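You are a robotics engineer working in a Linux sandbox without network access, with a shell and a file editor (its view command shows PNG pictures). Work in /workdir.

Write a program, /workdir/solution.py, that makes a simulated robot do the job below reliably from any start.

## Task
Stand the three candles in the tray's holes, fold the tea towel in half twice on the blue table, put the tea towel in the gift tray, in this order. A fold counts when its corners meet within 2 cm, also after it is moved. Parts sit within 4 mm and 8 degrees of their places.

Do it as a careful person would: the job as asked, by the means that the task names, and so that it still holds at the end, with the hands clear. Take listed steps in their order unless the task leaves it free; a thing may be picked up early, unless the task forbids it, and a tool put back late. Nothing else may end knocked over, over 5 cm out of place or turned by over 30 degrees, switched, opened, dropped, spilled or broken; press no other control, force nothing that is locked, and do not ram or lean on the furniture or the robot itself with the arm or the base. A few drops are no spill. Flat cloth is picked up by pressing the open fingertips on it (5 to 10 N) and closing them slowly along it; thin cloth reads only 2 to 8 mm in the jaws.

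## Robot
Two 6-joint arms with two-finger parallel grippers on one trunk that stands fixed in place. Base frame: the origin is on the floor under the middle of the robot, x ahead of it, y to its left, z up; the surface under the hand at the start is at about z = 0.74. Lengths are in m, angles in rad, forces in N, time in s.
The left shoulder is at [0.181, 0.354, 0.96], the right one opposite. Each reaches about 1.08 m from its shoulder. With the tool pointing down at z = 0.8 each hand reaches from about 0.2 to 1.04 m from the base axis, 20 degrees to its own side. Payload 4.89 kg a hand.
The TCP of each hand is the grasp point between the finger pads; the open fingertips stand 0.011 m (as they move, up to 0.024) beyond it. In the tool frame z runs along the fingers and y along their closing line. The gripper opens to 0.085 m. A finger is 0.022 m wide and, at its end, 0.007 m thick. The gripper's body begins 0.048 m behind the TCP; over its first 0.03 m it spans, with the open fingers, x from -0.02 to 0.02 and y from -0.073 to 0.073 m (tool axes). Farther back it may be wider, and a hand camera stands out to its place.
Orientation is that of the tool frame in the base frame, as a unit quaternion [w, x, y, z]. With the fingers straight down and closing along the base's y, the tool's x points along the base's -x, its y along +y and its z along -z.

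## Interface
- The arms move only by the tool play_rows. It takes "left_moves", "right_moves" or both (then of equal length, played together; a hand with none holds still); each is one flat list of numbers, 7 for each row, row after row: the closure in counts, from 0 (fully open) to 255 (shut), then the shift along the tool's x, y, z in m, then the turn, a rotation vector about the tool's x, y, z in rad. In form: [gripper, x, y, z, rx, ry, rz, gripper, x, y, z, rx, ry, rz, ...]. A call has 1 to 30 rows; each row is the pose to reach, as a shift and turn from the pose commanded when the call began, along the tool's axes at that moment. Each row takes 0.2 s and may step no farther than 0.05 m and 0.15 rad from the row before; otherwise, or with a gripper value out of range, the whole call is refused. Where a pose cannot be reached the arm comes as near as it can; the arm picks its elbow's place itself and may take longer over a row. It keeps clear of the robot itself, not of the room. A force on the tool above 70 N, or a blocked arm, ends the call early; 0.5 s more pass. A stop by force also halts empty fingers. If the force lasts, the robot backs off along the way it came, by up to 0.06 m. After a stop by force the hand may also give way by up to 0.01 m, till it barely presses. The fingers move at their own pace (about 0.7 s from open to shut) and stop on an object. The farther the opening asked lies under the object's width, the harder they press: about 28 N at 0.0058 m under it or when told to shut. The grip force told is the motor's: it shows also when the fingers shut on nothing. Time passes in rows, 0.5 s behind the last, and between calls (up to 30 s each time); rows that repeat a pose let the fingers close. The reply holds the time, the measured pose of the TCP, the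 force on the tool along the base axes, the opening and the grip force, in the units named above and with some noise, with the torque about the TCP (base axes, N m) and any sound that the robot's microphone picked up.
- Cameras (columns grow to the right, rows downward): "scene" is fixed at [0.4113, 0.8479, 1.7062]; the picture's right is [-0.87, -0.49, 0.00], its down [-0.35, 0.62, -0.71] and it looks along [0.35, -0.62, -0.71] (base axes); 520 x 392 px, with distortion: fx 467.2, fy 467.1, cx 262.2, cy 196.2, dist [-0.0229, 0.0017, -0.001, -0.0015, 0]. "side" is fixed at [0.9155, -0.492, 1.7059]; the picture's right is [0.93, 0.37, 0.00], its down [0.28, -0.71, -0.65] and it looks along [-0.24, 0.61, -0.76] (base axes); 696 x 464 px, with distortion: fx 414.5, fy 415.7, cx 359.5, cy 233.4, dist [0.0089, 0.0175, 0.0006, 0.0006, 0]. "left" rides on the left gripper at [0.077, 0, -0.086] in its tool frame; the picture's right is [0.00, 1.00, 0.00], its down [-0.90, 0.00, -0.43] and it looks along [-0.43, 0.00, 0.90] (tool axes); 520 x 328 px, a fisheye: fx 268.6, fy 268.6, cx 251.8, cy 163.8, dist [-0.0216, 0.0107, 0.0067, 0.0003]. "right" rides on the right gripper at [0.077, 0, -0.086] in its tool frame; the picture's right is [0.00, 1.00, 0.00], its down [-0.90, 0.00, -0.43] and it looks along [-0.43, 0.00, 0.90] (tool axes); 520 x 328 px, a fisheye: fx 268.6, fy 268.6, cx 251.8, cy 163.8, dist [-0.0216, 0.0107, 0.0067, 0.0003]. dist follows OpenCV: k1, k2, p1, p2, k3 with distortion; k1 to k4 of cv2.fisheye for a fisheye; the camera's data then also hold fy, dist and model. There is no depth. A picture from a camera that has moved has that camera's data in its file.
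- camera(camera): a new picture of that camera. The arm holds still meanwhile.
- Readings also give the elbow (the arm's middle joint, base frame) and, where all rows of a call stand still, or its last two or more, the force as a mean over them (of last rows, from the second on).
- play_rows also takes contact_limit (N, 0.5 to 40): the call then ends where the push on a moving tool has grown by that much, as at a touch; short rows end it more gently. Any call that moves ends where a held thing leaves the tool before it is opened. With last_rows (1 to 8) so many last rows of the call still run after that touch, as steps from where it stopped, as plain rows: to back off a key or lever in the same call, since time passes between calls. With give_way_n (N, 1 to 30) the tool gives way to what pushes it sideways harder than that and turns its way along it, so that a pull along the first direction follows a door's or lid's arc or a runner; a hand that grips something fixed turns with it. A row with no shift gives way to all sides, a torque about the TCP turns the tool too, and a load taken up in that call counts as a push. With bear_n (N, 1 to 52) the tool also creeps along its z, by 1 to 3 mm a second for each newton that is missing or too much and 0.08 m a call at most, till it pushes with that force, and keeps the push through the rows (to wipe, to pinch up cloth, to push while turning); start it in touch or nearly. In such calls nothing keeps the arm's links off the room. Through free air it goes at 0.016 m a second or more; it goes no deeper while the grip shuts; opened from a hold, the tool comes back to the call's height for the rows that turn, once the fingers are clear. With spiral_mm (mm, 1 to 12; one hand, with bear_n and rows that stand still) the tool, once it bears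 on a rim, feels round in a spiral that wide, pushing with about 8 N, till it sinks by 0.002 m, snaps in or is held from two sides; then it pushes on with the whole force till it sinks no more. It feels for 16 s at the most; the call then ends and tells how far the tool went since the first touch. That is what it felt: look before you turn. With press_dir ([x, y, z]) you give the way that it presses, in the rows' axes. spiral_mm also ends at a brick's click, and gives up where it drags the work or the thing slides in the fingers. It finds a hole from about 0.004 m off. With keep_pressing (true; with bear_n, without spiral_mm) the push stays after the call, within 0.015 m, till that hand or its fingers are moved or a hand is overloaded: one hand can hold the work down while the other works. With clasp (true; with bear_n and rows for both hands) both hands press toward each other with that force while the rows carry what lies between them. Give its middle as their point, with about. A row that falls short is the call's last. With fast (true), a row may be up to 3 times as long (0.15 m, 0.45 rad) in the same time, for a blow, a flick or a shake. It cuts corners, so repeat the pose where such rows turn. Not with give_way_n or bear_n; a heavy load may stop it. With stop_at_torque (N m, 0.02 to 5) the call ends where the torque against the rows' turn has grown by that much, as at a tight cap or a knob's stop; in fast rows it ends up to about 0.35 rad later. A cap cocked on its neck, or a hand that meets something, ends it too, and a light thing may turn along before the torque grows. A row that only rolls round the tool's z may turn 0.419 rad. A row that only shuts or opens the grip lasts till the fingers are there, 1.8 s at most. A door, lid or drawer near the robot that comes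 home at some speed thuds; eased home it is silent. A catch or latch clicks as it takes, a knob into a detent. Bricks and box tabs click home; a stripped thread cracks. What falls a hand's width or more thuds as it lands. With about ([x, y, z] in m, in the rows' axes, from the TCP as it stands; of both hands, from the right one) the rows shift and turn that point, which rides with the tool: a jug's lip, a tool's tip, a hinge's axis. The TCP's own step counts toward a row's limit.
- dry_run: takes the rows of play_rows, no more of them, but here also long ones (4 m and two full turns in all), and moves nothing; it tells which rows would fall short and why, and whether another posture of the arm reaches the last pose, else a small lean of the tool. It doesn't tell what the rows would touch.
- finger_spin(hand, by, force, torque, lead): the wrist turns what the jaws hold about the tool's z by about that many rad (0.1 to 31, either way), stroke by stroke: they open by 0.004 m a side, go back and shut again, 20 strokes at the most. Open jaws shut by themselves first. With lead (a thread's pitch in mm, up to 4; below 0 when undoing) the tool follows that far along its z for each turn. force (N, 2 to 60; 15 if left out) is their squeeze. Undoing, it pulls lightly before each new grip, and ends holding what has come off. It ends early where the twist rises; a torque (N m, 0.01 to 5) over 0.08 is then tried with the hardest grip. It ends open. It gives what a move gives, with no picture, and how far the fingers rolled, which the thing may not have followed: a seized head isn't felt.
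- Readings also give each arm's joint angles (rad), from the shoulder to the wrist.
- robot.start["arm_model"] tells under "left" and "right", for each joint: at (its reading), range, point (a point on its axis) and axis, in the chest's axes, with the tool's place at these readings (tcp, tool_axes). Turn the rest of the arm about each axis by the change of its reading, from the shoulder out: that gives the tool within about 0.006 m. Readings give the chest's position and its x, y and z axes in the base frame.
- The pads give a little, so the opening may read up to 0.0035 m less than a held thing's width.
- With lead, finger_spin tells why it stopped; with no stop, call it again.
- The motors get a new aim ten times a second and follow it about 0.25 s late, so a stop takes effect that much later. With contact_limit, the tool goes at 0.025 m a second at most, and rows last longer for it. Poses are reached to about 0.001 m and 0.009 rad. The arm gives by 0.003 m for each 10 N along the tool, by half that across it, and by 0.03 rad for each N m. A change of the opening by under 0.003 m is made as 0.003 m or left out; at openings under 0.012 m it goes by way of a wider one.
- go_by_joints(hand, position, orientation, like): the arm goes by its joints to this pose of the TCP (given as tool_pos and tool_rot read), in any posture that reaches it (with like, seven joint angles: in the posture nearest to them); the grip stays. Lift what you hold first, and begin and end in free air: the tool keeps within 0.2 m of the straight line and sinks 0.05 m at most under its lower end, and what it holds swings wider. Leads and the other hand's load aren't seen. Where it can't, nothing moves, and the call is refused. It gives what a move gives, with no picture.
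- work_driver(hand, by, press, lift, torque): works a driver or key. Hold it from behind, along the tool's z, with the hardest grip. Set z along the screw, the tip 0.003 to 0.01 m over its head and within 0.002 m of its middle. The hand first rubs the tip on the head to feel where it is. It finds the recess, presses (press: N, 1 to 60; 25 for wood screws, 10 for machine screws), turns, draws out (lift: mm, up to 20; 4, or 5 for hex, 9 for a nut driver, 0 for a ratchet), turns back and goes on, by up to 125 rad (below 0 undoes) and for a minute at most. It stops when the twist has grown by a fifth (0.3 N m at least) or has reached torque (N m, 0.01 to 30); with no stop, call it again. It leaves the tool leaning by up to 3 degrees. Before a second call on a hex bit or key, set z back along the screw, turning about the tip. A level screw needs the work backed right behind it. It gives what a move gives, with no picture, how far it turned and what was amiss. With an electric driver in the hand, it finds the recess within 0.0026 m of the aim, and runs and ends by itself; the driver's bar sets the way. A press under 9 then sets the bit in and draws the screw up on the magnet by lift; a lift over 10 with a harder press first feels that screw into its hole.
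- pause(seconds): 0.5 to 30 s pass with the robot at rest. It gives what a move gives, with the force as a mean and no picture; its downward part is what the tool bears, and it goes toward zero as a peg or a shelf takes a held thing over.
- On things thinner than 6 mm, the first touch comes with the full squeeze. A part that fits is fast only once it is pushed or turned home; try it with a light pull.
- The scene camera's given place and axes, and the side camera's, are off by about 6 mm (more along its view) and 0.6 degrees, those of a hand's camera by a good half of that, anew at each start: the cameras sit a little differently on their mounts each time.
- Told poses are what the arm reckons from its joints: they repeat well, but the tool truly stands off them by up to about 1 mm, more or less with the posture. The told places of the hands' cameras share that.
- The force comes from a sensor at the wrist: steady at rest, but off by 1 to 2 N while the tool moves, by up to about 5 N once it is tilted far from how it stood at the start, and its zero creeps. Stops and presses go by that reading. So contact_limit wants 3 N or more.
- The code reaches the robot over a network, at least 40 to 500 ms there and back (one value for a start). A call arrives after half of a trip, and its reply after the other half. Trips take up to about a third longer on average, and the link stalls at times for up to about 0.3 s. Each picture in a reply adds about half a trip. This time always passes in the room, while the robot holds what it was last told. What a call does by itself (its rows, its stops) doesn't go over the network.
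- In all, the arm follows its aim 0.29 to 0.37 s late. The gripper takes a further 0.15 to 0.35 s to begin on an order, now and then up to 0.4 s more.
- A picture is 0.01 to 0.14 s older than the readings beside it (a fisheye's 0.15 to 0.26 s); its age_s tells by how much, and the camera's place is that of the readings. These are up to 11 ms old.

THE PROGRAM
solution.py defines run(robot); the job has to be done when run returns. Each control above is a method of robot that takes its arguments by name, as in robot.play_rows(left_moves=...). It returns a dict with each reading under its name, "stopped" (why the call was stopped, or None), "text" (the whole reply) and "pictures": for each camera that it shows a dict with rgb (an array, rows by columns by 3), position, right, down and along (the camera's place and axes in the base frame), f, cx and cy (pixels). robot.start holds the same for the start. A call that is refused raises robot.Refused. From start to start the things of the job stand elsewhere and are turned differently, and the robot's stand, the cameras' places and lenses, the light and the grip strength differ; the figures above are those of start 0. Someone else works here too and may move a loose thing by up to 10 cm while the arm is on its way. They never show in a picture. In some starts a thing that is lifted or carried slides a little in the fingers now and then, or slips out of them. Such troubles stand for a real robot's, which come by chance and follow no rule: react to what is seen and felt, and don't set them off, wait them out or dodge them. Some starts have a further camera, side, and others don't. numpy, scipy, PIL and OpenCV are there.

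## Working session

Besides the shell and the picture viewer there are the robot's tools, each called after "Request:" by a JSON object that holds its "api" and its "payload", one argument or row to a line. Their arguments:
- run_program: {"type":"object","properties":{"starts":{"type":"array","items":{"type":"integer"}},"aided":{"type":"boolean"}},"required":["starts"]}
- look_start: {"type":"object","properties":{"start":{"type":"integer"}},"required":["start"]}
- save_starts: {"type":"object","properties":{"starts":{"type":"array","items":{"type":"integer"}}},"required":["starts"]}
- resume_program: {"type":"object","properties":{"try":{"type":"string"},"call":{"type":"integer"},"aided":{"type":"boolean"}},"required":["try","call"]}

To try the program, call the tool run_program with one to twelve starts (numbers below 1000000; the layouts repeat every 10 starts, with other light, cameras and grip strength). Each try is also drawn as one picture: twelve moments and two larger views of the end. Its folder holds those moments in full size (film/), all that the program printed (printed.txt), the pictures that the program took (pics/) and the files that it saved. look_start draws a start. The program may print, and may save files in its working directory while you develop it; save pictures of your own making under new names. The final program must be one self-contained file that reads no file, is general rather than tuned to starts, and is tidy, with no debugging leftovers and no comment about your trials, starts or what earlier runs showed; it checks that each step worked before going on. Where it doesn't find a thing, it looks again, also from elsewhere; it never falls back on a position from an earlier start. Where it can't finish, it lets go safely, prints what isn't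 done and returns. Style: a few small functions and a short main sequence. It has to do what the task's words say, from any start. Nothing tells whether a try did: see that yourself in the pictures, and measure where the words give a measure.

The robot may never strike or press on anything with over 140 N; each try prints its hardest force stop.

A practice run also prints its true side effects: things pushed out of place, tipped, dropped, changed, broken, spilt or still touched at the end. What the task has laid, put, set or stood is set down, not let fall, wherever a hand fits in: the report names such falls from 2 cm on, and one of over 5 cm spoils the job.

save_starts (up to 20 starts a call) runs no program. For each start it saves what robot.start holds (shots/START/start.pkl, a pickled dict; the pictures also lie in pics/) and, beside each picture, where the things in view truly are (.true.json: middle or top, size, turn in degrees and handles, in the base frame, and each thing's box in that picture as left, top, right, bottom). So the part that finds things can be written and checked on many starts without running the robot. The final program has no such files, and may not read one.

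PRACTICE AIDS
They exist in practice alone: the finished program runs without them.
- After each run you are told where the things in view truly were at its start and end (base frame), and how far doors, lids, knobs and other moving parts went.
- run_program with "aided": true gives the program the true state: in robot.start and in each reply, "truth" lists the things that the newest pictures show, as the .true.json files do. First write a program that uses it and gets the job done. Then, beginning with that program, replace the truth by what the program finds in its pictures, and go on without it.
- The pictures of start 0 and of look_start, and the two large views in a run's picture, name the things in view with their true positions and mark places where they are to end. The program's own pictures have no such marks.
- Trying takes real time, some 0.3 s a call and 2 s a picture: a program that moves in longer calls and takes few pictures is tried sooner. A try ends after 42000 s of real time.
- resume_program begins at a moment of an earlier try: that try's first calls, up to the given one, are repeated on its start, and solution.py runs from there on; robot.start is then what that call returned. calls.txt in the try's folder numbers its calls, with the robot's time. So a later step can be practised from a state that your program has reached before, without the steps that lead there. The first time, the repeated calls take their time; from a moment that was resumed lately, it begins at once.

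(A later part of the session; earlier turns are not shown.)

```bash
cd /workdir; cat src/towelsee.py src/towel.py
```

```text
TOWEL_LENGTH, TOWEL_WIDTH = 0.494, 0.354
STRIPES = (0.021, 0.038)  # from the short edges


class Corner:
    """A corner of the towel, with the directions in which its long and its short edge leave it."""

    def __init__(self, place, long, short, likeness=0.0):
        self.place, self.long, self.short, self.likeness = place, long, short, likeness
        self.inward = unit(long + short)


def blunt_corner(place, inward, likeness):
    return Corner(place, unit(inward + across(inward)), unit(inward - across(inward)), likeness)


def colour_map(view, points):
    """How much warmer, redder and yellower than the bare table these points look."""
    colours = np.array([view.sample(view.excess(*pair), points) for pair in ("rb", "rg", "gb")])
    bare = colours[0] < -0.08
    return colours - (np.median(colours[:, bare], axis=1)[:, None, None] if bare.any() else 0)


class Cloth:
    """The towel as it shows from above, put together from the nearest of the views at each place."""

    STEP = 0.002

    def __init__(self, scene, views):
        self.table, self.views, self.grid = scene.table, views, table_grid(scene.table, self.STEP, 0.012)
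        floor = on_tray_floor(scene.tray, self.grid)
        points = np.dstack([self.grid, np.where(floor, TRAY_FLOOR, TABLE_Z) + 0.003])
        nearness = np.array([view.sample(view.clear, points) / np.sum((points - view.position) ** 2, axis=-1)
                             for view in views])
        best = nearness.argmax(axis=0)
        self.rgb = np.choose(best[..., None], [view.sample(view.rgb, points) for view in views])  # dev
        warmth, red, yellow = np.choose(best, [colour_map(view, points) for view in views])
        covered = (nearness.max(axis=0) > 0.5) & (np.maximum(warmth / 0.225, red / 0.2) > 0.55)
        wooden = np.abs(yellow - 0.28) < 0.12
        covered &= ~in_tray(scene.tray, self.grid, 0.025) | (floor & ~wooden)
        covered[covered] = scene.fixtures.query(self.grid[covered], distance_upper_bound=0.02)[0] > 0.01
        inside = ndimage.binary_fill_holes(largest(opened(covered, 1)))
        warmth, red = (image - np.median(image[inside | ~inside.any()]) for image in (warmth, red))
        self.mask, self.red = np.float32(inside), np.float32(np.clip(red / 0.14, 0, 1))
        self.printed = self.mask * ((warmth > 0.12) | (red > 0.09))
        self.points, self.rim = self.grid[inside], self.grid[inside & ~ndimage.binary_erosion(inside)]
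        self.share = len(self.points) * self.STEP ** 2 / (TOWEL_LENGTH * TOWEL_WIDTH)
        self.corners = self.find_corners() if len(self.points) else []

    def at(self, image, xy):
        """The values of one of this map's images at these places."""
        u, v = np.moveaxis(self.table.uv(xy) - self.table.uv(self.grid[0, 0]), -1, 0) / self.STEP
        return ndimage.map_coordinates(image, [v, u], order=1)

    def extent(self, start, direction):
        """How far the cloth goes on from start in this direction."""
        lines = Frame(start, direction).grid((-0.015, 0.016), (0.0005, 0.5), 0.001)
        return 0.001 * np.median(self.at(self.mask, lines).sum(axis=0))

    def corner_likeness(self, places, long, short):
        """From 0 to 1: how well the outline and the stripes fit corners that lie flat."""
        def mean(image, a, b):
            a, b = (np.ravel(values)[:, None, None] for values in np.meshgrid(a, b))
            return self.at(image, places + a * long + b * short).mean(axis=0)

        along, stripes = np.linspace(0.005, 0.055, 6), np.array(STRIPES)
        edges = [mean(self.mask, *inner) - mean(self.mask, *outer)
                 for inner, outer in (((0.004, along), (-0.004, along)), ((along, 0.004), (along, -0.004)))]
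        gaps = np.array([0.01, stripes.mean(), 0.049])
        striped = np.max([mean(self.red, stripes + off, along) - mean(self.red, gaps + off, along)
                          for off in (-0.002, 0, 0.002)], axis=0)
        return (edges[0] + edges[1] + 2 * striped) / 4

    def find_corners(self):
        """The corners that lie flat and free, clearest first."""
        tips = self.rim[self.at(cv2.blur(self.mask, (15, 15)), self.rim) < 0.42]
        inward = heading((self.at(self.mask, tips[:, None] + circle(0.025)) @ circle(1)).T)
        found = []
        for turn, side in itertools.product(np.radians(np.arange(-15, 16, 5)), (np.pi / 4, -np.pi / 4)):
            long, short = towards(inward + turn - side).T, towards(inward + turn + side).T
            places = tips - 0.001 * (long + short)
            found += [Corner(*fit) for fit in zip(places, long, short, self.corner_likeness(places, long, short)) if fit[3] > 0.7]
        corners = []
        for corner in sorted(found, key=lambda corner: -corner.likeness):
            if all(np.linalg.norm(corner.place - other.place) > 0.03 for other in corners):
                corners.append(corner)
        return corners

    def handles(self):
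        """The corners; then the places where the outline juts out: the sharper and more striped, the likelier."""
        kernel = np.float32(disc(0.04 / self.STEP))
        cover = self.at(cv2.filter2D(self.mask, -1, kernel / kernel.sum()), self.rim)
        stripes = self.grid[self.mask * cv2.morphologyEx(self.red, cv2.MORPH_TOPHAT, disc(3)) > 0.4]
        handles = list(self.corners)
        for share, place in sorted(zip(cover, self.rim), key=lambda entry: entry[0]):
            if share < 0.44 and all(np.linalg.norm(place - handle.place) > 0.045 for handle in handles):
                inward = unit(self.points[np.linalg.norm(self.points - place, axis=1) < 0.05].mean(axis=0) - place + 1e-9)
                striped = min(np.sum(np.linalg.norm(stripes - place, axis=1) < 0.05) / 40, 1)
                handles.append(blunt_corner(place, inward, 0.35 * min((0.5 - share) / 0.25, 1) + 0.25 * striped))
        return handles

    def overlaid(self, corner):
        """Higher where another layer lies across this corner's long edge: its print shows in the edge's plain margin."""
        def cost(slant):
            def mean(image, insets, length):
                a, b = (values[..., None] for values in np.meshgrid(np.arange(0.05, length, 0.004), insets))
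                return self.at(image, corner.place + a * corner.long + (b + slant * a) * corner.short).mean()

            outline = mean(self.mask, 0.004, 0.11) - mean(self.mask, -0.004, 0.11)
            return mean(self.printed, np.arange(0.004, 0.03, 0.004), 0.36) + 0.3 * (1 - outline)

        return min(map(cost, np.arange(-0.14, 0.15, 0.02)))

    def long_edges(self):
        """Pairs of handles at the ends of a long edge, those that lie most freely first."""
        handles, pairs = self.handles(), []
        for corner in self.corners:
            end = corner.place + (TOWEL_LENGTH - 0.025) * corner.long
            other = min(handles, key=lambda handle: np.linalg.norm(handle.place - end))
            if np.linalg.norm(other.place - end) < 0.11:
                pairs.append((corner, other))
        return sorted(pairs, key=lambda pair: self.overlaid(pair[0]) - 0.1 * pair[1].likeness)

    def long_edge(self):
        """A frame at the middle of a long edge that lies straight between two corners, v into the cloth; or None."""
        for first, second in itertools.combinations(self.corners, 2):
            span = second.place - first.place
            if (abs(np.linalg.norm(span) - TOWEL_LENGTH) < 0.02 and first.short @ second.short > 0.9
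                    and min(first.long @ unit(span), -second.long @ unit(span)) > 0.95):
                return Frame(first.place + span / 2, across(span) * np.sign(across(span) @ first.short))
        return None


FINGER = 0.0245  # the shut fingertips beyond the grasp point
CLOTH_Z = TABLE_Z + 0.001
DIAGONAL = np.hypot(TOWEL_LENGTH, TOWEL_WIDTH)
RUN_UP = 0.1  # how much farther than its length the cloth is drawn while it is laid


def tip_pose(xy, height, yaw, tilt=0.0, roll=0.0):
    """The pose that has the lowest edge of the shut fingertips this high above the cloth on the table."""
    pose = pose_at((*xy, CLOTH_Z + height + 0.011 * abs(np.sin(tilt)) + 0.008 * abs(np.sin(roll))), yaw, tilt, roll)
    pose[:3] -= FINGER * axes(pose)[:, 2]
    return pose


def fingertips(pose):
    return (pose[:3] + FINGER * axes(pose)[:, 2])[:2]


def finger_retreat(opening):
    """How much shorter the fingers are at this opening than when shut."""
    return 1.6 * opening ** 2


def reach_tip(hand, xy, height, yaw, tilt=None, roll=None):
    """The pose with the fingertips at this point. What isn't given of tilt and roll is as small as the reach allows."""
    free = np.array([tilt is None, roll is None])
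    helpful = unit(free * towards(bearing(hand, xy) - yaw + 1e-9)) * np.sign(distance_to(hand, xy) - 0.5)
    poses = (tip_pose(xy, height, yaw, *np.where(free, lean * helpful, (tilt or 0, roll or 0)))
             for lean in np.arange(0, 0.6 + min(7 * height, 0.7), 0.05))
    return within_reach(hand, max(poses, key=lambda pose: min(spare_reach(hand, pose), 0.01)))


def reach_margin(hand, xy, height=0.0):
    """Roughly how much farther out or in the fingertips could go at this height above the table."""
    distance = distance_to(hand, xy)
    return np.minimum(np.interp(height, [0, 0.1, 0.35, 0.62], [1.04, 1.09, 1.09, 1.0]) - distance, distance - 0.3)


def free_margin(scene, xy):
    """How far these points are from the tray's side of the table and from the things at the back."""
    beside = scene.tray.uv(xy)[..., 0] * np.sign(scene.tray.uv(scene.table.origin)[0]) - 0.158
    return np.minimum(beside, scene.fixtures.query(xy, distance_upper_bound=0.08)[0] - 0.03)


def edge_margin(scene, xy):
    u, v = np.moveaxis(scene.table.uv(xy), -1, 0)
    return np.minimum(scene.table.length / 2 - np.abs(u), np.minimum(v, scene.table.depth - v)) - 0.012


class Lane(Frame):
    """Where hanging cloth is laid down: it will cover v from -length to 0. holds: the u of each hand."""

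    def __init__(self, origin, deep, length, holds, over_edge, score=0.0):
        super().__init__(origin, deep)
        self.length, self.holds, self.over_edge, self.score = length, holds, over_edge, score

    def way(self, rest, sweep):
        """Place (v) and height of the fingertips. The lower edge is swept back by the table's edge or by its top."""
        start, length = -self.length - RUN_UP, self.length
        touch = (start, sweep) if self.over_edge else (0.03 - length, length - 0.035)
        return [(start, length + 0.025), touch, (-0.06, 0.03), (0, rest)]


def find_lane(scene, length, width, holds, then=(), yaw=None, ahead=None, over_edge=0.3):
    """The best lane for cloth of this size. then: (hand, u, v) that is to be well within reach afterwards;
    yaw: the line along which it needs no turning of the cloth; ahead: the direction that it is to have, roughly;
    over_edge: the merit of drawing the cloth up over the table's near edge."""
    middles, turns = table_grid(scene.table, 0.02).reshape(-1, 2), scene.table.yaw + np.radians(np.arange(0, 360, 7.5))
    middles = middles[free_margin(scene, middles) > 0]
    origin, deep = np.repeat(middles, len(turns), axis=0), np.tile(towards(turns).T, (len(middles), 1))
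    left, sides, start = deep[:, ::-1] * [-1, 1], np.linspace(-width / 2, width / 2, 4), -length - RUN_UP
    laid = np.array([origin + u * left + v * deep for u in sides for v in np.linspace(-length, 0.02, 5)])
    hung = np.array([origin + u * left + start * deep for u in sides])
    room = np.min([*free_margin(scene, laid), *edge_margin(scene, laid), *(free_margin(scene, hung) + 0.03)], axis=0)
    beyond = scene.table.uv(hung)[..., 1].max(axis=0) < -0.045
    merit = 2 * np.minimum(room, 0.03) + np.where(beyond, over_edge, -0.3 * (edge_margin(scene, hung).min(axis=0) < 0))
    merit -= 0 if yaw is None else 0.03 * np.abs(left @ towards(yaw))
    merit -= 0 if ahead is None else np.maximum(0.6 - deep @ ahead, 0)
    scores = []
    for sign in (1, -1):
        ends = [{hand: origin + sign * u * left + v * deep for hand, u in holds.items()} for v in (start, 0)]
        reach = np.min([reach_margin(hand, places[hand], height) for places, height in zip(ends, (length, 0)) for hand in holds]
                       + [reach_margin(hand, origin + sign * u * left + v * deep) - 0.08 for hand, u, v in then], axis=0)
        apart = np.min([arm_gap(places) for places in ends], axis=0) - 0.2 if len(holds) == 2 else 1
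        scores.append(merit + np.minimum(reach, 0.1) + 0.5 * np.minimum(apart, 0.1)
                      + 20 * np.minimum(np.minimum(room, reach), np.minimum(apart, 0)))
        scene.dev = getattr(scene, "dev", [])[-1:] + [(room, reach, apart + 0 * room)]  # dev
    mirrored, best = np.unravel_index(np.argmax(scores), np.shape(scores))
    lane = Lane(origin[best], deep[best], length, {hand: -u if mirrored else u for hand, u in holds.items()}, beyond[best], np.max(scores))
    lane.info = f"{np.round(scene.table.uv(origin[best]), 2)} {np.degrees(wrap(heading(deep[best]) - scene.table.yaw)):.0f} room {room[best]:.3f} reach {scene.dev[mirrored][1][best]:.3f} apart {scene.dev[mirrored][2][best]:.2f} edge {lane.over_edge}"  # dev
    return lane


def press_on(arms, poses, opening):
    """Sets the open fingertips down on the cloth under these poses."""
    go(arms, {hand: raised(pose, pose[2] + 0.025) for hand, pose in poses.items()}, opening)
    for hand, pose in poses.items():
        arms.move({hand: [raised(pose, pose[2] - 0.016)]}, contact_limit=4)


def pinch(arms, poses, opening):
    """Presses the open fingertips on the cloth under these poses and shuts them along it."""
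    press_on(arms, poses, opening)
    arms.move({hand: [raised(arms.aim[hand], arms.aim[hand][2] - 0.0015)] for hand in poses})
    rise = max(finger_retreat(opening) - 0.006, 0)
    arms.play({hand: [(raised(arms.aim[hand], arms.aim[hand][2] + share * rise), (1 - share) * opening)
                      for share in (1 / 3, 2 / 3, 1)] for hand in poses})
    arms.log(f"pinched {opening}", *poses)  # dev


def lift(arms, places, height, yaws, tilt=None):
    """Raises the held cloth till it hangs, and takes each hand over its place."""
    ways = {}
    for hand, there in places.items():
        start = arms.aim[hand]
        here = fingertips(start)
        ways[hand] = [within_reach(hand, raised(start, start[2] + 0.03))] + [
            reach_tip(hand, here + share * (there - here), rise * height, start[3] + share * (yaws[hand] - start[3]), tilt)
            for share, rise in ((0.1, 0.5), (0.4, 1), (0.7, 1), (1, 1))]
    arms.move(ways, cloth=True)
    arms.log("lifted", *places)  # dev


def hand_gap(arms):
    return fingertips(arms.pose("left")) - fingertips(arms.pose("right"))


def stretch(arms, most):
    """Moves the hands apart till the cloth between them is taut. Returns their distance then, or None."""
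    shift = np.r_[unit(hand_gap(arms)) * (most - np.linalg.norm(hand_gap(arms))) / 2, 0, 0, 0, 0]
    ends = {hand: [within_reach(hand, arms.aim[hand] + SIDE[hand] * shift)] for hand in HANDS}
    taut = arms.move(ends, cloth=True, contact_limit=3)
    arms.log(f"taut {np.linalg.norm(hand_gap(arms)):.3f} {bool(taut)}", *HANDS)  # dev
    return np.linalg.norm(hand_gap(arms)) if taut else None


def lay(arms, lane, way, yaws, tilt=None, speed=0.2):
    """Lays the hanging cloth down, drawing it along so that its lower edge trails."""
    arms.move({hand: [reach_tip(hand, lane.at(u, v), height, yaws[hand], tilt) for v, height in way]
               for hand, u in lane.holds.items()}, speed, cloth=True)
    arms.log("laid", *lane.holds)  # dev


def release(arms, strokes, opening=0.04):
    """Opens the fingers and draws each hand off by its stroke, which lays the pinched fold flat."""
    arms.grip(dict.fromkeys(strokes, opening))
    arms.move({hand: [within_reach(hand, arms.aim[hand] + np.r_[stroke, rise, 0, 0, 0]) for rise in (0.002, 0.06)]
               for hand, stroke in strokes.items()}, speed=0.12)


def see_towel(arms, scene, attempt=0):
    """The cloth as both hands see it from above the free part of the table."""
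    middle = scene.table.at(0.15, 0.2)
    return Cloth(scene, survey(arms, middle, (scene.table.yaw + heading(middle)) / 2, attempt, 0.56))


def see_closer(arms, scene, cloth, places):
    """The same cloth, with each hand's place seen from near by."""
    targets = {hand: at_height(xy, TABLE_Z) for hand, xy in places.items()}
    return Cloth(scene, cloth.views + look_at(arms, targets, 0.36, slant=0.15, offset=0.2))


CORNER_INSET, CORNER_OPENING = 0.04, 0.06


def grip_point(corner):
    return corner.place + CORNER_INSET * corner.inward


def pinchable(scene, hand, corner):
    xy = grip_point(corner)
    return (reach_margin(hand, xy) > -0.03 and edge_margin(scene, xy) > 0.015 and scene.fixtures.query(xy)[0] > 0.01
            and (on_tray_floor(scene.tray, xy, 0.06) or not in_tray(scene.tray, xy, 0.04)))


def corner_grip(hand, corner):
    """The pose that pinches this corner along its middle line, the cloth on the side of the other hand."""
    xy = grip_point(corner)
    turn = np.clip(wrap(heading(corner.inward) + SIDE[hand] * np.pi / 2 - bearing(hand, xy)), -2.6, 2.6)
    for share in (1, 0.75, 0.5, 0.25, 0):
        askew = wrap(turn, np.pi) * (1 - share)
        pose = reach_tip(hand, xy, 0, bearing(hand, xy) + np.clip(turn - askew, -2.6, 2.6), roll=0)
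        if np.linalg.norm(fingertips(pose) - xy) < 0.001:
            return pose
    return reach_tip(hand, xy, 0, bearing(hand, xy), roll=0)


def share_out(scene, pairs):
    """The first of these pairs of handles that the two hands can pinch together, by hands; or None."""
    for pair in pairs:
        for grips in (dict(zip(HANDS, pair)), dict(zip(HANDS, pair[::-1]))):
            if (all(pinchable(scene, hand, corner) for hand, corner in grips.items())
                    and arm_gap({hand: grip_point(corner) for hand, corner in grips.items()}) > 0.2):
                return grips
    return None


def far_pairs(handles):
    """Pairs of handles that lie far apart, the likeliest to be corners first."""
    def length(pair):
        return np.linalg.norm(pair[0].place - pair[1].place)

    pairs = [pair for pair in itertools.combinations(handles, 2) if length(pair) > 0.38]
    return sorted(pairs, key=lambda pair: -pair[0].likeness - pair[1].likeness - 3 * min(length(pair), 0.52))


def single_grip(scene, cloth):
    """The likeliest corner that a hand can pinch, or else a place on the cloth's outline or inside it; by hand."""
    inner = [blunt_corner(place, unit(cloth.points.mean(axis=0) - place + 1e-9), likeness)
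             for places, likeness in ((cloth.rim[::20], 0), (cloth.points[::200], -0.1)) for place in places]
    choices = [(hand, handle) for handle in cloth.handles() + inner for hand in HANDS if pinchable(scene, hand, handle)]
    handy = max(HANDS, key=lambda hand: trail_lane(scene, hand).score)
    return dict(sorted(choices, key=lambda choice: choice[1].likeness + 0.5 * (choice[0] == handy))[-1:])


def trail_lane(scene, hand):
    return find_lane(scene, DIAGONAL - 0.04, 0.16, {hand: 0}, [(OTHER[hand], 0, -0.55)],
                     ahead=np.array([0, SIDE[hand]]), over_edge=-0.3)


def trail(arms, scene, hand):
    """Lays the cloth that hangs from one hand out in a line. Returns where its held end is."""
    lane = trail_lane(scene, hand)
    arms.log(f"trail {hand} {lane.info}")  # dev
    yaws = {hand: near_bearing(hand, lane.origin, lane.yaw - SIDE[hand] * np.pi / 2)}
    lift(arms, {hand: lane.at(0, -lane.length - RUN_UP)}, lane.length + 0.025, yaws)
    lay(arms, lane, lane.way(0.002, lane.length / 2), yaws)
    release(arms, {hand: 0.035 * lane.deep})
    return [lane.origin]


def spread_lane(scene, length, gap):
    """The lane for cloth that hangs this far down from two points this far apart."""
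    return find_lane(scene, length, gap + 0.09, {hand: SIDE[hand] * (gap - 0.008) / 2 for hand in HANDS},
                     [(hand, SIDE[hand] * min(gap, 0.45) / 2, -length) for hand in HANDS])


def side_yaws(lane):
    return dict.fromkeys(HANDS, heading(-across(lane.left * np.sign(lane.holds["left"]))))


def spread(arms, scene, length):
    """Stretches the cloth between the hands and lays it down. Returns where its held ends are."""
    lane, slack = spread_lane(scene, length, 0.42), np.linalg.norm(hand_gap(arms)) - 0.015
    lift(arms, {hand: lane.at(np.sign(u) * slack / 2, -0.22) for hand, u in lane.holds.items()}, 0.38, side_yaws(lane))
    if gap := stretch(arms, DIAGONAL - 0.03):
        lane = spread_lane(scene, length, gap)
    arms.log(f"spread {lane.info}")  # dev
    way = [(0.05 - length, length + 0.07), *lane.way(0.002, length / 2)]
    lay(arms, lane, way, side_yaws(lane))
    release(arms, {hand: 0.035 * unit(lane.deep + np.sign(u) * lane.left) for hand, u in lane.holds.items()})
    return [lane.at(u, 0) for u in lane.holds.values()]


def open_out(arms, scene, cloth, last):
    """One step towards a flat towel: by a long edge, else by the ends of a trail, else by one corner.
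    last: where the points lie that were held in the step before; returns those of this step."""
    def held_last(corner):
        return any(np.linalg.norm(corner.place - place) < 0.1 for place in last)

    edges = [pair for pair in cloth.long_edges() if cloth.share > 0.45 and not all(map(held_last, pair))]
    by_edge = share_out(scene, edges)
    grips = by_edge or (len(last) == 1 and share_out(scene, far_pairs(cloth.handles()))) or single_grip(scene, cloth)
    if not grips:
        return []
    arms.log(f"chosen {'E' if by_edge else ''}" + " ".join(f"{h[0]}{np.linalg.norm(cloth.true[:, :2] - k.place, axis=1).argmin()}:{k.likeness:.2f}/{1000 * np.linalg.norm(cloth.true[:, :2] - k.place, axis=1).min():.0f}" for h, k in grips.items()))  # dev
    pinch(arms, {hand: corner_grip(hand, corner) for hand, corner in grips.items()}, CORNER_OPENING)
    return spread(arms, scene, 0.33 if by_edge else 0.3) if len(grips) == 2 else trail(arms, scene, *grips)
```

```bash
cd /workdir; cat src/fold1.py src/fold2.py; cat exp.py devhead.py
```

```text
def depth_at(cloth, edge, u):
    """How far the cloth reaches from its straight edge at this place."""
    return 0.02 + cloth.extent(edge.at(u, 0.02), edge.deep)


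def end_at(cloth, edge, sign, v):
    """The point of the towel's short edge on this side that is this far from its straight long edge."""
    return edge.at(sign * (0.15 + cloth.extent(edge.at(sign * 0.15, v), sign * edge.left)), v)


def flat_edge(cloth):
    """The straight long edge of the towel if more than the half next to it lies flat, with its stripes in view."""
    edge = cloth.long_edge()
    if edge is None or depth_at(cloth, edge, 0) < 0.235:
        return None
    insets = np.arange(0.004, 0.058, 0.002)
    for sign, v in itertools.product((1, -1), (0.06, 0.12, 0.16, 0.19, 0.21)):
        end = end_at(cloth, edge, sign, v)
        red = cloth.at(cloth.red, end - sign * np.outer(insets, edge.left))
        cloth.dev = getattr(cloth, "dev", []) + [(round(1000 * abs(edge.uv(end)[0])), round(float(red.sum()), 1), round(1000 * red @ insets / (red.sum() + 1e-9)))]  # dev
        if (abs(sign * edge.uv(end)[0] - TOWEL_LENGTH / 2) > 0.035 or red.sum() < 4
                or abs(red @ insets / red.sum() - np.mean(STRIPES) - 0.002) > 0.008):
            return None
    return edge


def crease_grip(hand, xy, crease):
    """The pose that pinches up a fold along this direction."""
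    return reach_tip(hand, xy, 0, near_bearing(hand, xy, heading(crease), np.pi), roll=0)


def turned(yaw, crease):
    """The yaw nearest to this one that has the held fold along the direction crease."""
    return yaw + wrap(heading(crease) - yaw, np.pi)


def fold_lengthwise(arms, scene, cloth, edge):
    """Lifts the flat towel by the middles of its short edges and lays it down doubled. Returns the lane, or None."""
    signs = max((dict(zip(HANDS, order)) for order in ((1, -1), (-1, 1))),
                key=lambda signs: arm_gap({hand: edge.at(sign * 0.23, 0.18) for hand, sign in signs.items()}))
    cloth = see_closer(arms, scene, cloth, {hand: edge.at(sign * 0.22, 0.1) for hand, sign in signs.items()})
    edge = cloth.long_edge()
    if edge is None:
        return None
    corners = {hand: edge.at(sign * TOWEL_LENGTH / 2, 0) for hand, sign in signs.items()}
    ends = {hand: corner + TOWEL_WIDTH / 2 * unit(end_at(cloth, edge, signs[hand], TOWEL_WIDTH / 2) - corner)
            for hand, corner in corners.items()}
    crease = unit(ends["left"] - ends["right"])
    poses = {hand: crease_grip(hand, ends[hand] - SIDE[hand] * 0.016 * crease, crease) for hand in HANDS}
    arms.log(f"ends {[np.round(1000 * edge.uv(e)) for e in ends.values()]} true {np.round(1000 * edge.uv(cloth_truth(arms))).astype(int).tolist()} off {[np.round(1000 * edge.uv(fingertips(e))) for e in poses.values()]}")  # dev
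    if any(abs(edge.deep @ (fingertips(poses[hand]) - ends[hand])) > 0.003 for hand in HANDS):
        return None
    pinch(arms, poses, 0.055)
    length, slack = TOWEL_WIDTH / 2 - 0.005, np.linalg.norm(hand_gap(arms)) - 0.006
    lane = find_lane(scene, length, TOWEL_LENGTH, {hand: SIDE[hand] * slack / 2 for hand in HANDS}, [("right", 0, 0)], edge.yaw)
    arms.log(f"fold1 {lane.info}")  # dev
    yaws = {hand: turned(pose[3], lane.left) for hand, pose in poses.items()}
    lift(arms, {hand: lane.at(u, 0.03 - length) for hand, u in lane.holds.items()}, length + 0.06, yaws)
    gap = stretch(arms, TOWEL_LENGTH + 0.01) or slack
    lane.holds = {hand: np.sign(u) * (gap - 0.005) / 2 for hand, u in lane.holds.items()}
    lay(arms, lane, lane.way(0.003, length / 2), yaws)
    release(arms, dict.fromkeys(HANDS, 0.005 * lane.deep))
    return lane


def strip_edge(cloth, crease_side):
    """A frame at the middle of the open edge of the once folded towel, v towards its crease."""
    middle, along, _, _ = bounding_box(cloth.points)
    box = Frame(middle, across(along) * np.sign(across(along) @ crease_side))
    left, right = (box.at(u, -cloth.extent(box.at(u, 0), -box.deep)) for u in (0.2, -0.2))
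    edge = Frame((left + right) / 2, across(right - left))
    left, right = (cloth.extent(edge.at(0, 0.05), sign * edge.left) for sign in (1, -1))
    return Frame(edge.at((left - right) / 2, 0), edge.deep)


def see_strip(arms, scene, lane):
    """The open edge of the towel that was folded once in this lane, and its depth; None if the layers don't match."""
    targets = {hand: at_height(lane.at(0.17 * np.sign(u), -0.09), TABLE_Z) for hand, u in lane.holds.items()}
    arms.tag = "strip"  # dev
    cloth = Cloth(scene, look_at(arms, targets, 0.36, slant=0.15, offset=0.2))
    if cloth.share < 0.4:
        return None
    edge = strip_edge(cloth, lane.deep)
    depths = np.array([depth_at(cloth, edge, u) for u in (-0.21, -0.15, -0.07, 0.07, 0.15, 0.21)])
    length = 2 * cloth.extent(edge.at(0, 0.05), edge.left)
    report(arms, "strip", edge)  # dev
    arms.log(f"STRIP depths {np.round(1000 * depths).astype(int).tolist()} length {length:.3f} corners {[round(float(k.likeness), 2) for k in cloth.corners]}")  # dev
    if np.abs(depths - 0.174).max() > 0.0115 or abs(length - TOWEL_LENGTH) > 0.0075:
        return None
    return edge, depths[2:4].mean()


NOSE = 0.02  # how much of the second fold is between the fingers
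PACKET_HANG = TOWEL_LENGTH / 2 - NOSE


def raise_ridge(arms, xy, direction):
    """Pinches the first crease at xy and lets go: a ridge of both layers stays standing in this direction."""
    pose = crease_grip("right", xy, direction)
    pinch(arms, {"right": pose}, 0.055)
    arms.move({"right": [raised(pose, pose[2] + 0.008)] * 2}, cloth=True)
    arms.grip({"right": 0.04})
    arms.move({"right": [raised(pose, pose[2] + 0.045)]})


def holds_cloth(arms):
    """Whether the right hand has several layers between its fingers."""
    return arms.width("right") > 0.0015


def clasp(arms, pose, opening=0.04):
    """Shuts the fingers on a ridge that stands under this pose, without touching the cloth beside it."""
    def at(width):
        return raised(pose, pose[2] - finger_retreat(width))

    arms.move({"right": [raised(pose, arms.aim["right"][2]), at(opening)]}, jaws={"right": opening})
    arms.play({"right": [(at(share * opening), max(share - 0.3, 0) * opening) for share in (1, 0.65, 0.3, 0, 0)]})
    arms.log(f"clasped {opening}", "right")  # dev


def scoop(arms, nose):
    """One finger holds the folded towel down while the other turns the fold up against it."""
    yaw = near_bearing("right", nose.origin, heading(nose.left), np.pi)
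    outwards = np.sign(across(towards(yaw)) @ nose.deep)
    tilt = reach_tip("right", nose.at(0, -0.012), 0, yaw, roll=-0.06 * outwards)[4]

    def pose(opening):
        slope = np.interp(opening, [0, 0.012, 0.02, 0.04], [0.12, 0.25, 0.25, -0.06])
        tips = tip_pose(nose.at(0, opening / 2 - 0.038), 0.003 + opening * slope / 2 - 0.008 * abs(slope),
                        yaw, tilt, slope * outwards)
        return raised(tips, tips[2] - finger_retreat(opening))

    openings = np.linspace(0.052, 0, 10)
    press_on(arms, {"right": pose(openings[0])}, openings[0])
    offset = np.r_[0, 0, arms.aim["right"][2] - pose(openings[0])[2], 0, 0, 0]
    arms.log(f"down {offset[2]:.4f} reach {spare_reach('right', pose(openings[0])):.3f}", "right")  # dev
    arms.play({"right": [(pose(now) + offset, soon * (soon > 0.012))
                         for now, soon in zip([*openings, 0, 0], [*openings[1:], 0, 0, 0])]})
    arms.log("scooped", "right")  # dev


class Berth(Frame):
    """Where the twice folded towel is laid: its fold is held over the origin at last, the rest trails towards -v.
    floor and rim: the heights above the table of what it lies on and of what it is drawn over."""

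    def __init__(self, origin, deep, floor=0.0, rim=0.0):
        super().__init__(origin, deep)
        self.floor, self.rim, self.holds = floor, rim, {"right": 0}


def table_berth(scene):
    """Just inside the table's near edge, where the right hand works best."""
    ends = scene.table.at(np.arange(-0.5, 0.5, 0.005), PACKET_HANG + 0.027)
    outline = np.array([ends + u * scene.table.left + v * scene.table.deep for u in (-0.095, 0.095) for v in (-0.3, -0.1, 0.03)])
    cost = np.abs(distance_to("right", ends) - 0.65) - 20 * np.minimum(free_margin(scene, outline).min(axis=0), 0)
    return Berth(ends[cost.argmin()], scene.table.deep)


def tray_berth(scene):
    return Berth(scene.tray.at(0, -0.083), scene.tray.deep, TRAY_FLOOR - TABLE_Z, TRAY_RIM - TABLE_Z)


def berth_front(scene, berth):
    """How far back the packet hangs clear of the table's near edge."""
    return min(-0.3, (-0.06 - scene.table.uv(berth.origin)[1]) / (berth.deep @ scene.table.deep))


def hang_packet(arms, scene, berth, yaw):
    """Lifts the towel by its second fold and brings it in front of the berth."""
    lift(arms, {"right": berth.at(0, berth_front(scene, berth))}, PACKET_HANG + 0.04 + berth.rim, {"right": yaw}, arms.aim["right"][4])


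def lay_packet(arms, scene, berth, sweep=0.03, speed=0.15):
    """Draws the hanging towel over the near edge into the berth, which smooths it, and lets go."""
    sweep = max(sweep, berth.rim + sweep - 0.012)
    way = [(berth_front(scene, berth), sweep), (-0.2, sweep), (-0.04, berth.floor + 0.035), (0, berth.floor + 0.012)]
    lay(arms, berth, way, {"right": arms.aim["right"][3]}, arms.aim["right"][4], speed)
    arms.laid = arms.aim["right"]  # dev
    release(arms, {"right": 0.004 * berth.deep}, 0.03)


def fold_across(arms, scene, edge, depth, hover=0.008, **variant):
    """Lifts the strip by a ridge across its middle and lays it down doubled."""
    raise_ridge(arms, edge.at(0, depth - 0.018), edge.deep)
    snap(arms, "ridge", edge)  # dev
    clasp(arms, reach_tip("right", edge.at(0, depth / 2 + 0.003), hover, arms.aim["right"][3], roll=0))
    snap(arms, "clasp", edge)  # dev
    if holds_cloth(arms):
        berth = table_berth(scene)
        hang_packet(arms, scene, berth, turned(arms.aim["right"][3] + 0.5, berth.left))
        lay_packet(arms, scene, berth, **variant)


def packet_nose(cloth, ahead):
    """A frame at the middle of the second fold, v away from the cloth."""
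    middle, along, _, _ = bounding_box(cloth.points)
    box = Frame(middle, along * np.sign(along @ ahead))
    left, right = (box.at(u, cloth.extent(box.at(u, 0), box.deep)) for u in (0.05, -0.05))
    front = Frame((left + right) / 2, across(right - left))
    left, right = (cloth.extent(front.at(0, -0.04), sign * front.left) for sign in (1, -1))
    return Frame(front.at((left - right) / 2, 0), front.deep)


def see_packet(arms, scene, berth):
    """The nose of the twice folded towel in this berth and how far its corners may be apart; or None."""
    arms.tag = "tray" if berth.rim else "packet"  # dev
    cloth = Cloth(scene, look_at(arms, {"right": at_height(berth.at(0, -0.115), TABLE_Z)}, 0.36, berth.yaw, 0.0, 0.2))
    if not 0.2 < cloth.share < 0.34:
        report(arms, f"no packet {cloth.share:.2f}")  # dev
        return None
    nose = packet_nose(cloth, berth.deep)
    lengths = [0.03 + cloth.extent(nose.at(u, -0.03), -nose.deep) for u in (-0.06, 0, 0.06)]
    widths = [sum(cloth.extent(nose.at(0, v), sign * nose.left) for sign in (1, -1)) for v in (-0.03, -0.12, -0.21)]
    arms.log(f"PACKET lengths {np.round(1000 * np.array(lengths)).astype(int).tolist()} widths {np.round(1000 * np.array(widths)).astype(int).tolist()}")  # dev
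    report(arms, arms.tag, nose)  # dev
    return nose, 2 * np.hypot(max(max(lengths) - 0.252, 0), max(widths[-1] - 0.177, 0))


def fold_once(arms, scene, cap=620):
    last, attempt = [], 0
    for n in range(24):
        if arms.readings["clock"] > cap:
            return None
        with contextlib.suppress(Stuck):
            arms.tag = f"s{n}"
            cloth = see_towel(arms, scene, attempt)
            if not arms.thing("tea towel"):
                side_look(arms, "x")
            cloth.true = report(arms, f"s{n}")
            edge = flat_edge(cloth)
            arms.log(f"share {cloth.share:.2f} corners {[round(float(k.likeness), 2) for k in cloth.corners]} {'FLAT' if edge else ''}")
            arms.tag = "flat"
            if edge and (lane := fold_lengthwise(arms, scene, cloth, edge)):
                if strip := see_strip(arms, scene, lane):
                    return strip
                last = []
            elif cloth.share < 0.05 or not (last := open_out(arms, scene, cloth, last)):
                attempt += 1
    return None


def run(robot):
    arms = Arms(robot)
    rng = np.random.default_rng(int(abs(robot.start["pictures"]["scene"]["position"][0]) * 1e4))

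    def variant():
        v = dict(sweep=float(rng.choice([0.025, 0.04])), speed=float(rng.choice([0.08, 0.2])))
        arms.log(f"!VARIANT {v}")
        return v

    scene = find_scene(arms)
    arms.log(f"CANDLES {place_candles(arms, scene)}")
    strip = fold_once(arms, scene)
    if not strip:
        return
    hover = float(rng.choice([0.005, 0.008]))
    arms.log(f"!HOVER {hover}")
    fold_across(arms, scene, *strip, hover, **variant())
    berth = table_berth(scene)
    for n in range(9):
        if n == 4 or (n < 4 and arms.readings["clock"] > 680):
            break
        if not (packet := see_packet(arms, scene, berth)):
            return
        scoop(arms, packet[0])
        snap(arms, "scooped", packet[0])
        if holds_cloth(arms):
            hang_packet(arms, scene, berth, arms.aim["right"][3] + wrap(berth.yaw - packet[0].yaw))
            lay_packet(arms, scene, berth, **variant())
    arms.tag = "holes"
    sight_holes(arms, scene)
    for n in range(2):
        if not (packet := see_packet(arms, scene, berth)):
            return
        scoop(arms, packet[0])
        snap(arms, "scooped", packet[0])
        if holds_cloth(arms):
            break
    berth = tray_berth(scene)
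    hang_packet(arms, scene, berth, arms.aim["right"][3] + wrap(berth.yaw - packet[0].yaw))
    arms.tag = "hung"
    view = arms.look("right")
    arms.log(f"in place {tray_in_place(view, scene.tray)} {view.dev}")
    lay_packet(arms, scene, berth, **variant())
    see_packet(arms, scene, berth)
    for n in range(3):
        if arms.readings["clock"] > 760:
            break
        go(arms, {"right": raised(arms.laid, arms.laid[2] + 0.06)}, 0.04)
        clasp(arms, raised(arms.laid, arms.laid[2] - 0.002), 0.04)
        if holds_cloth(arms):
            hang_packet(arms, scene, berth, arms.laid[3])
            lay_packet(arms, scene, berth, **variant())
        see_packet(arms, scene, berth)
    if arms.readings["clock"] < 780:
        fold_once(arms, scene, arms.readings["clock"] + 45)


def cloth_truth(arms):
    return np.array(arms.thing("tea towel")[0]["own_corners"])


def report(arms, tag, frame=None):
    if not arms.thing("tea towel"):
        return None
    t = arms.thing("tea towel")[0]
    c = np.array(t["own_corners"])
    apart = np.linalg.norm(c[:, None] - c, axis=-1)
    if frame is not None:
        c[:, :2] = frame.uv(c); c[:, 2] -= CLOTH_Z
    arms.log(f"== {tag}: {np.round(c * 1000).astype(int).tolist()} open {t['lies_open']} top {t['top_z']} pairs {np.sort(np.round(1000 * apart[np.triu_indices(4, 1)]).astype(int)).tolist()}")
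    return np.array(t["own_corners"])


def see(arms, scene, tag, frame=None):
    arms.tag = tag
    cloth = see_towel(arms, scene)
    if not arms.thing("tea towel"):
        side_look(arms, "x")
    cloth.true = report(arms, tag, frame)
    return cloth


def side_look(arms, tag, frame=None):
    arms.truth = arms.robot.camera(camera="scene").get("truth") or arms.truth
    arms.calls += 1
    report(arms, tag, frame)



def resumed(robot):
    robot.start = {**robot.pause(seconds=0.5), "pictures": {}}
    arms = Arms(robot)
    here = arms.pose("right")
    key = min(SCENES, key=lambda k: np.linalg.norm(np.array(SCENES[k]["right"]) - here[:3]) + abs(SCENES[k]["clock"] - arms.readings["clock"]))
    p = SCENES[key]
    table = Frame(*p["table"][:2]); table.length, table.depth = p["table"][2:]
    scene = Scene(table, Frame(*p["tray"]))
    scene.fixtures = spatial.KDTree(np.array(p["back"] + [(9, 9)]))
    arms.rest = {hand: rest_pose(hand, bearing(hand, table.at(SIDE[hand] * table.length / 2, 0))) for hand in HANDS}
    back = np.array(p["back"])
    pickle.dump(dict(table=vars(scene.table), tray=vars(scene.tray), back=back), open("scene.pkl", "wb"))
    arms.log(f"resumed {key}")
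    return arms, scene, p



def snap(arms, tag, frame=None, hand="right"):
    arms.tag = tag
    arms.look(hand)
    if not arms.thing("tea towel"):
        side_look(arms, tag, frame)
    else:
        report(arms, tag, frame)
```

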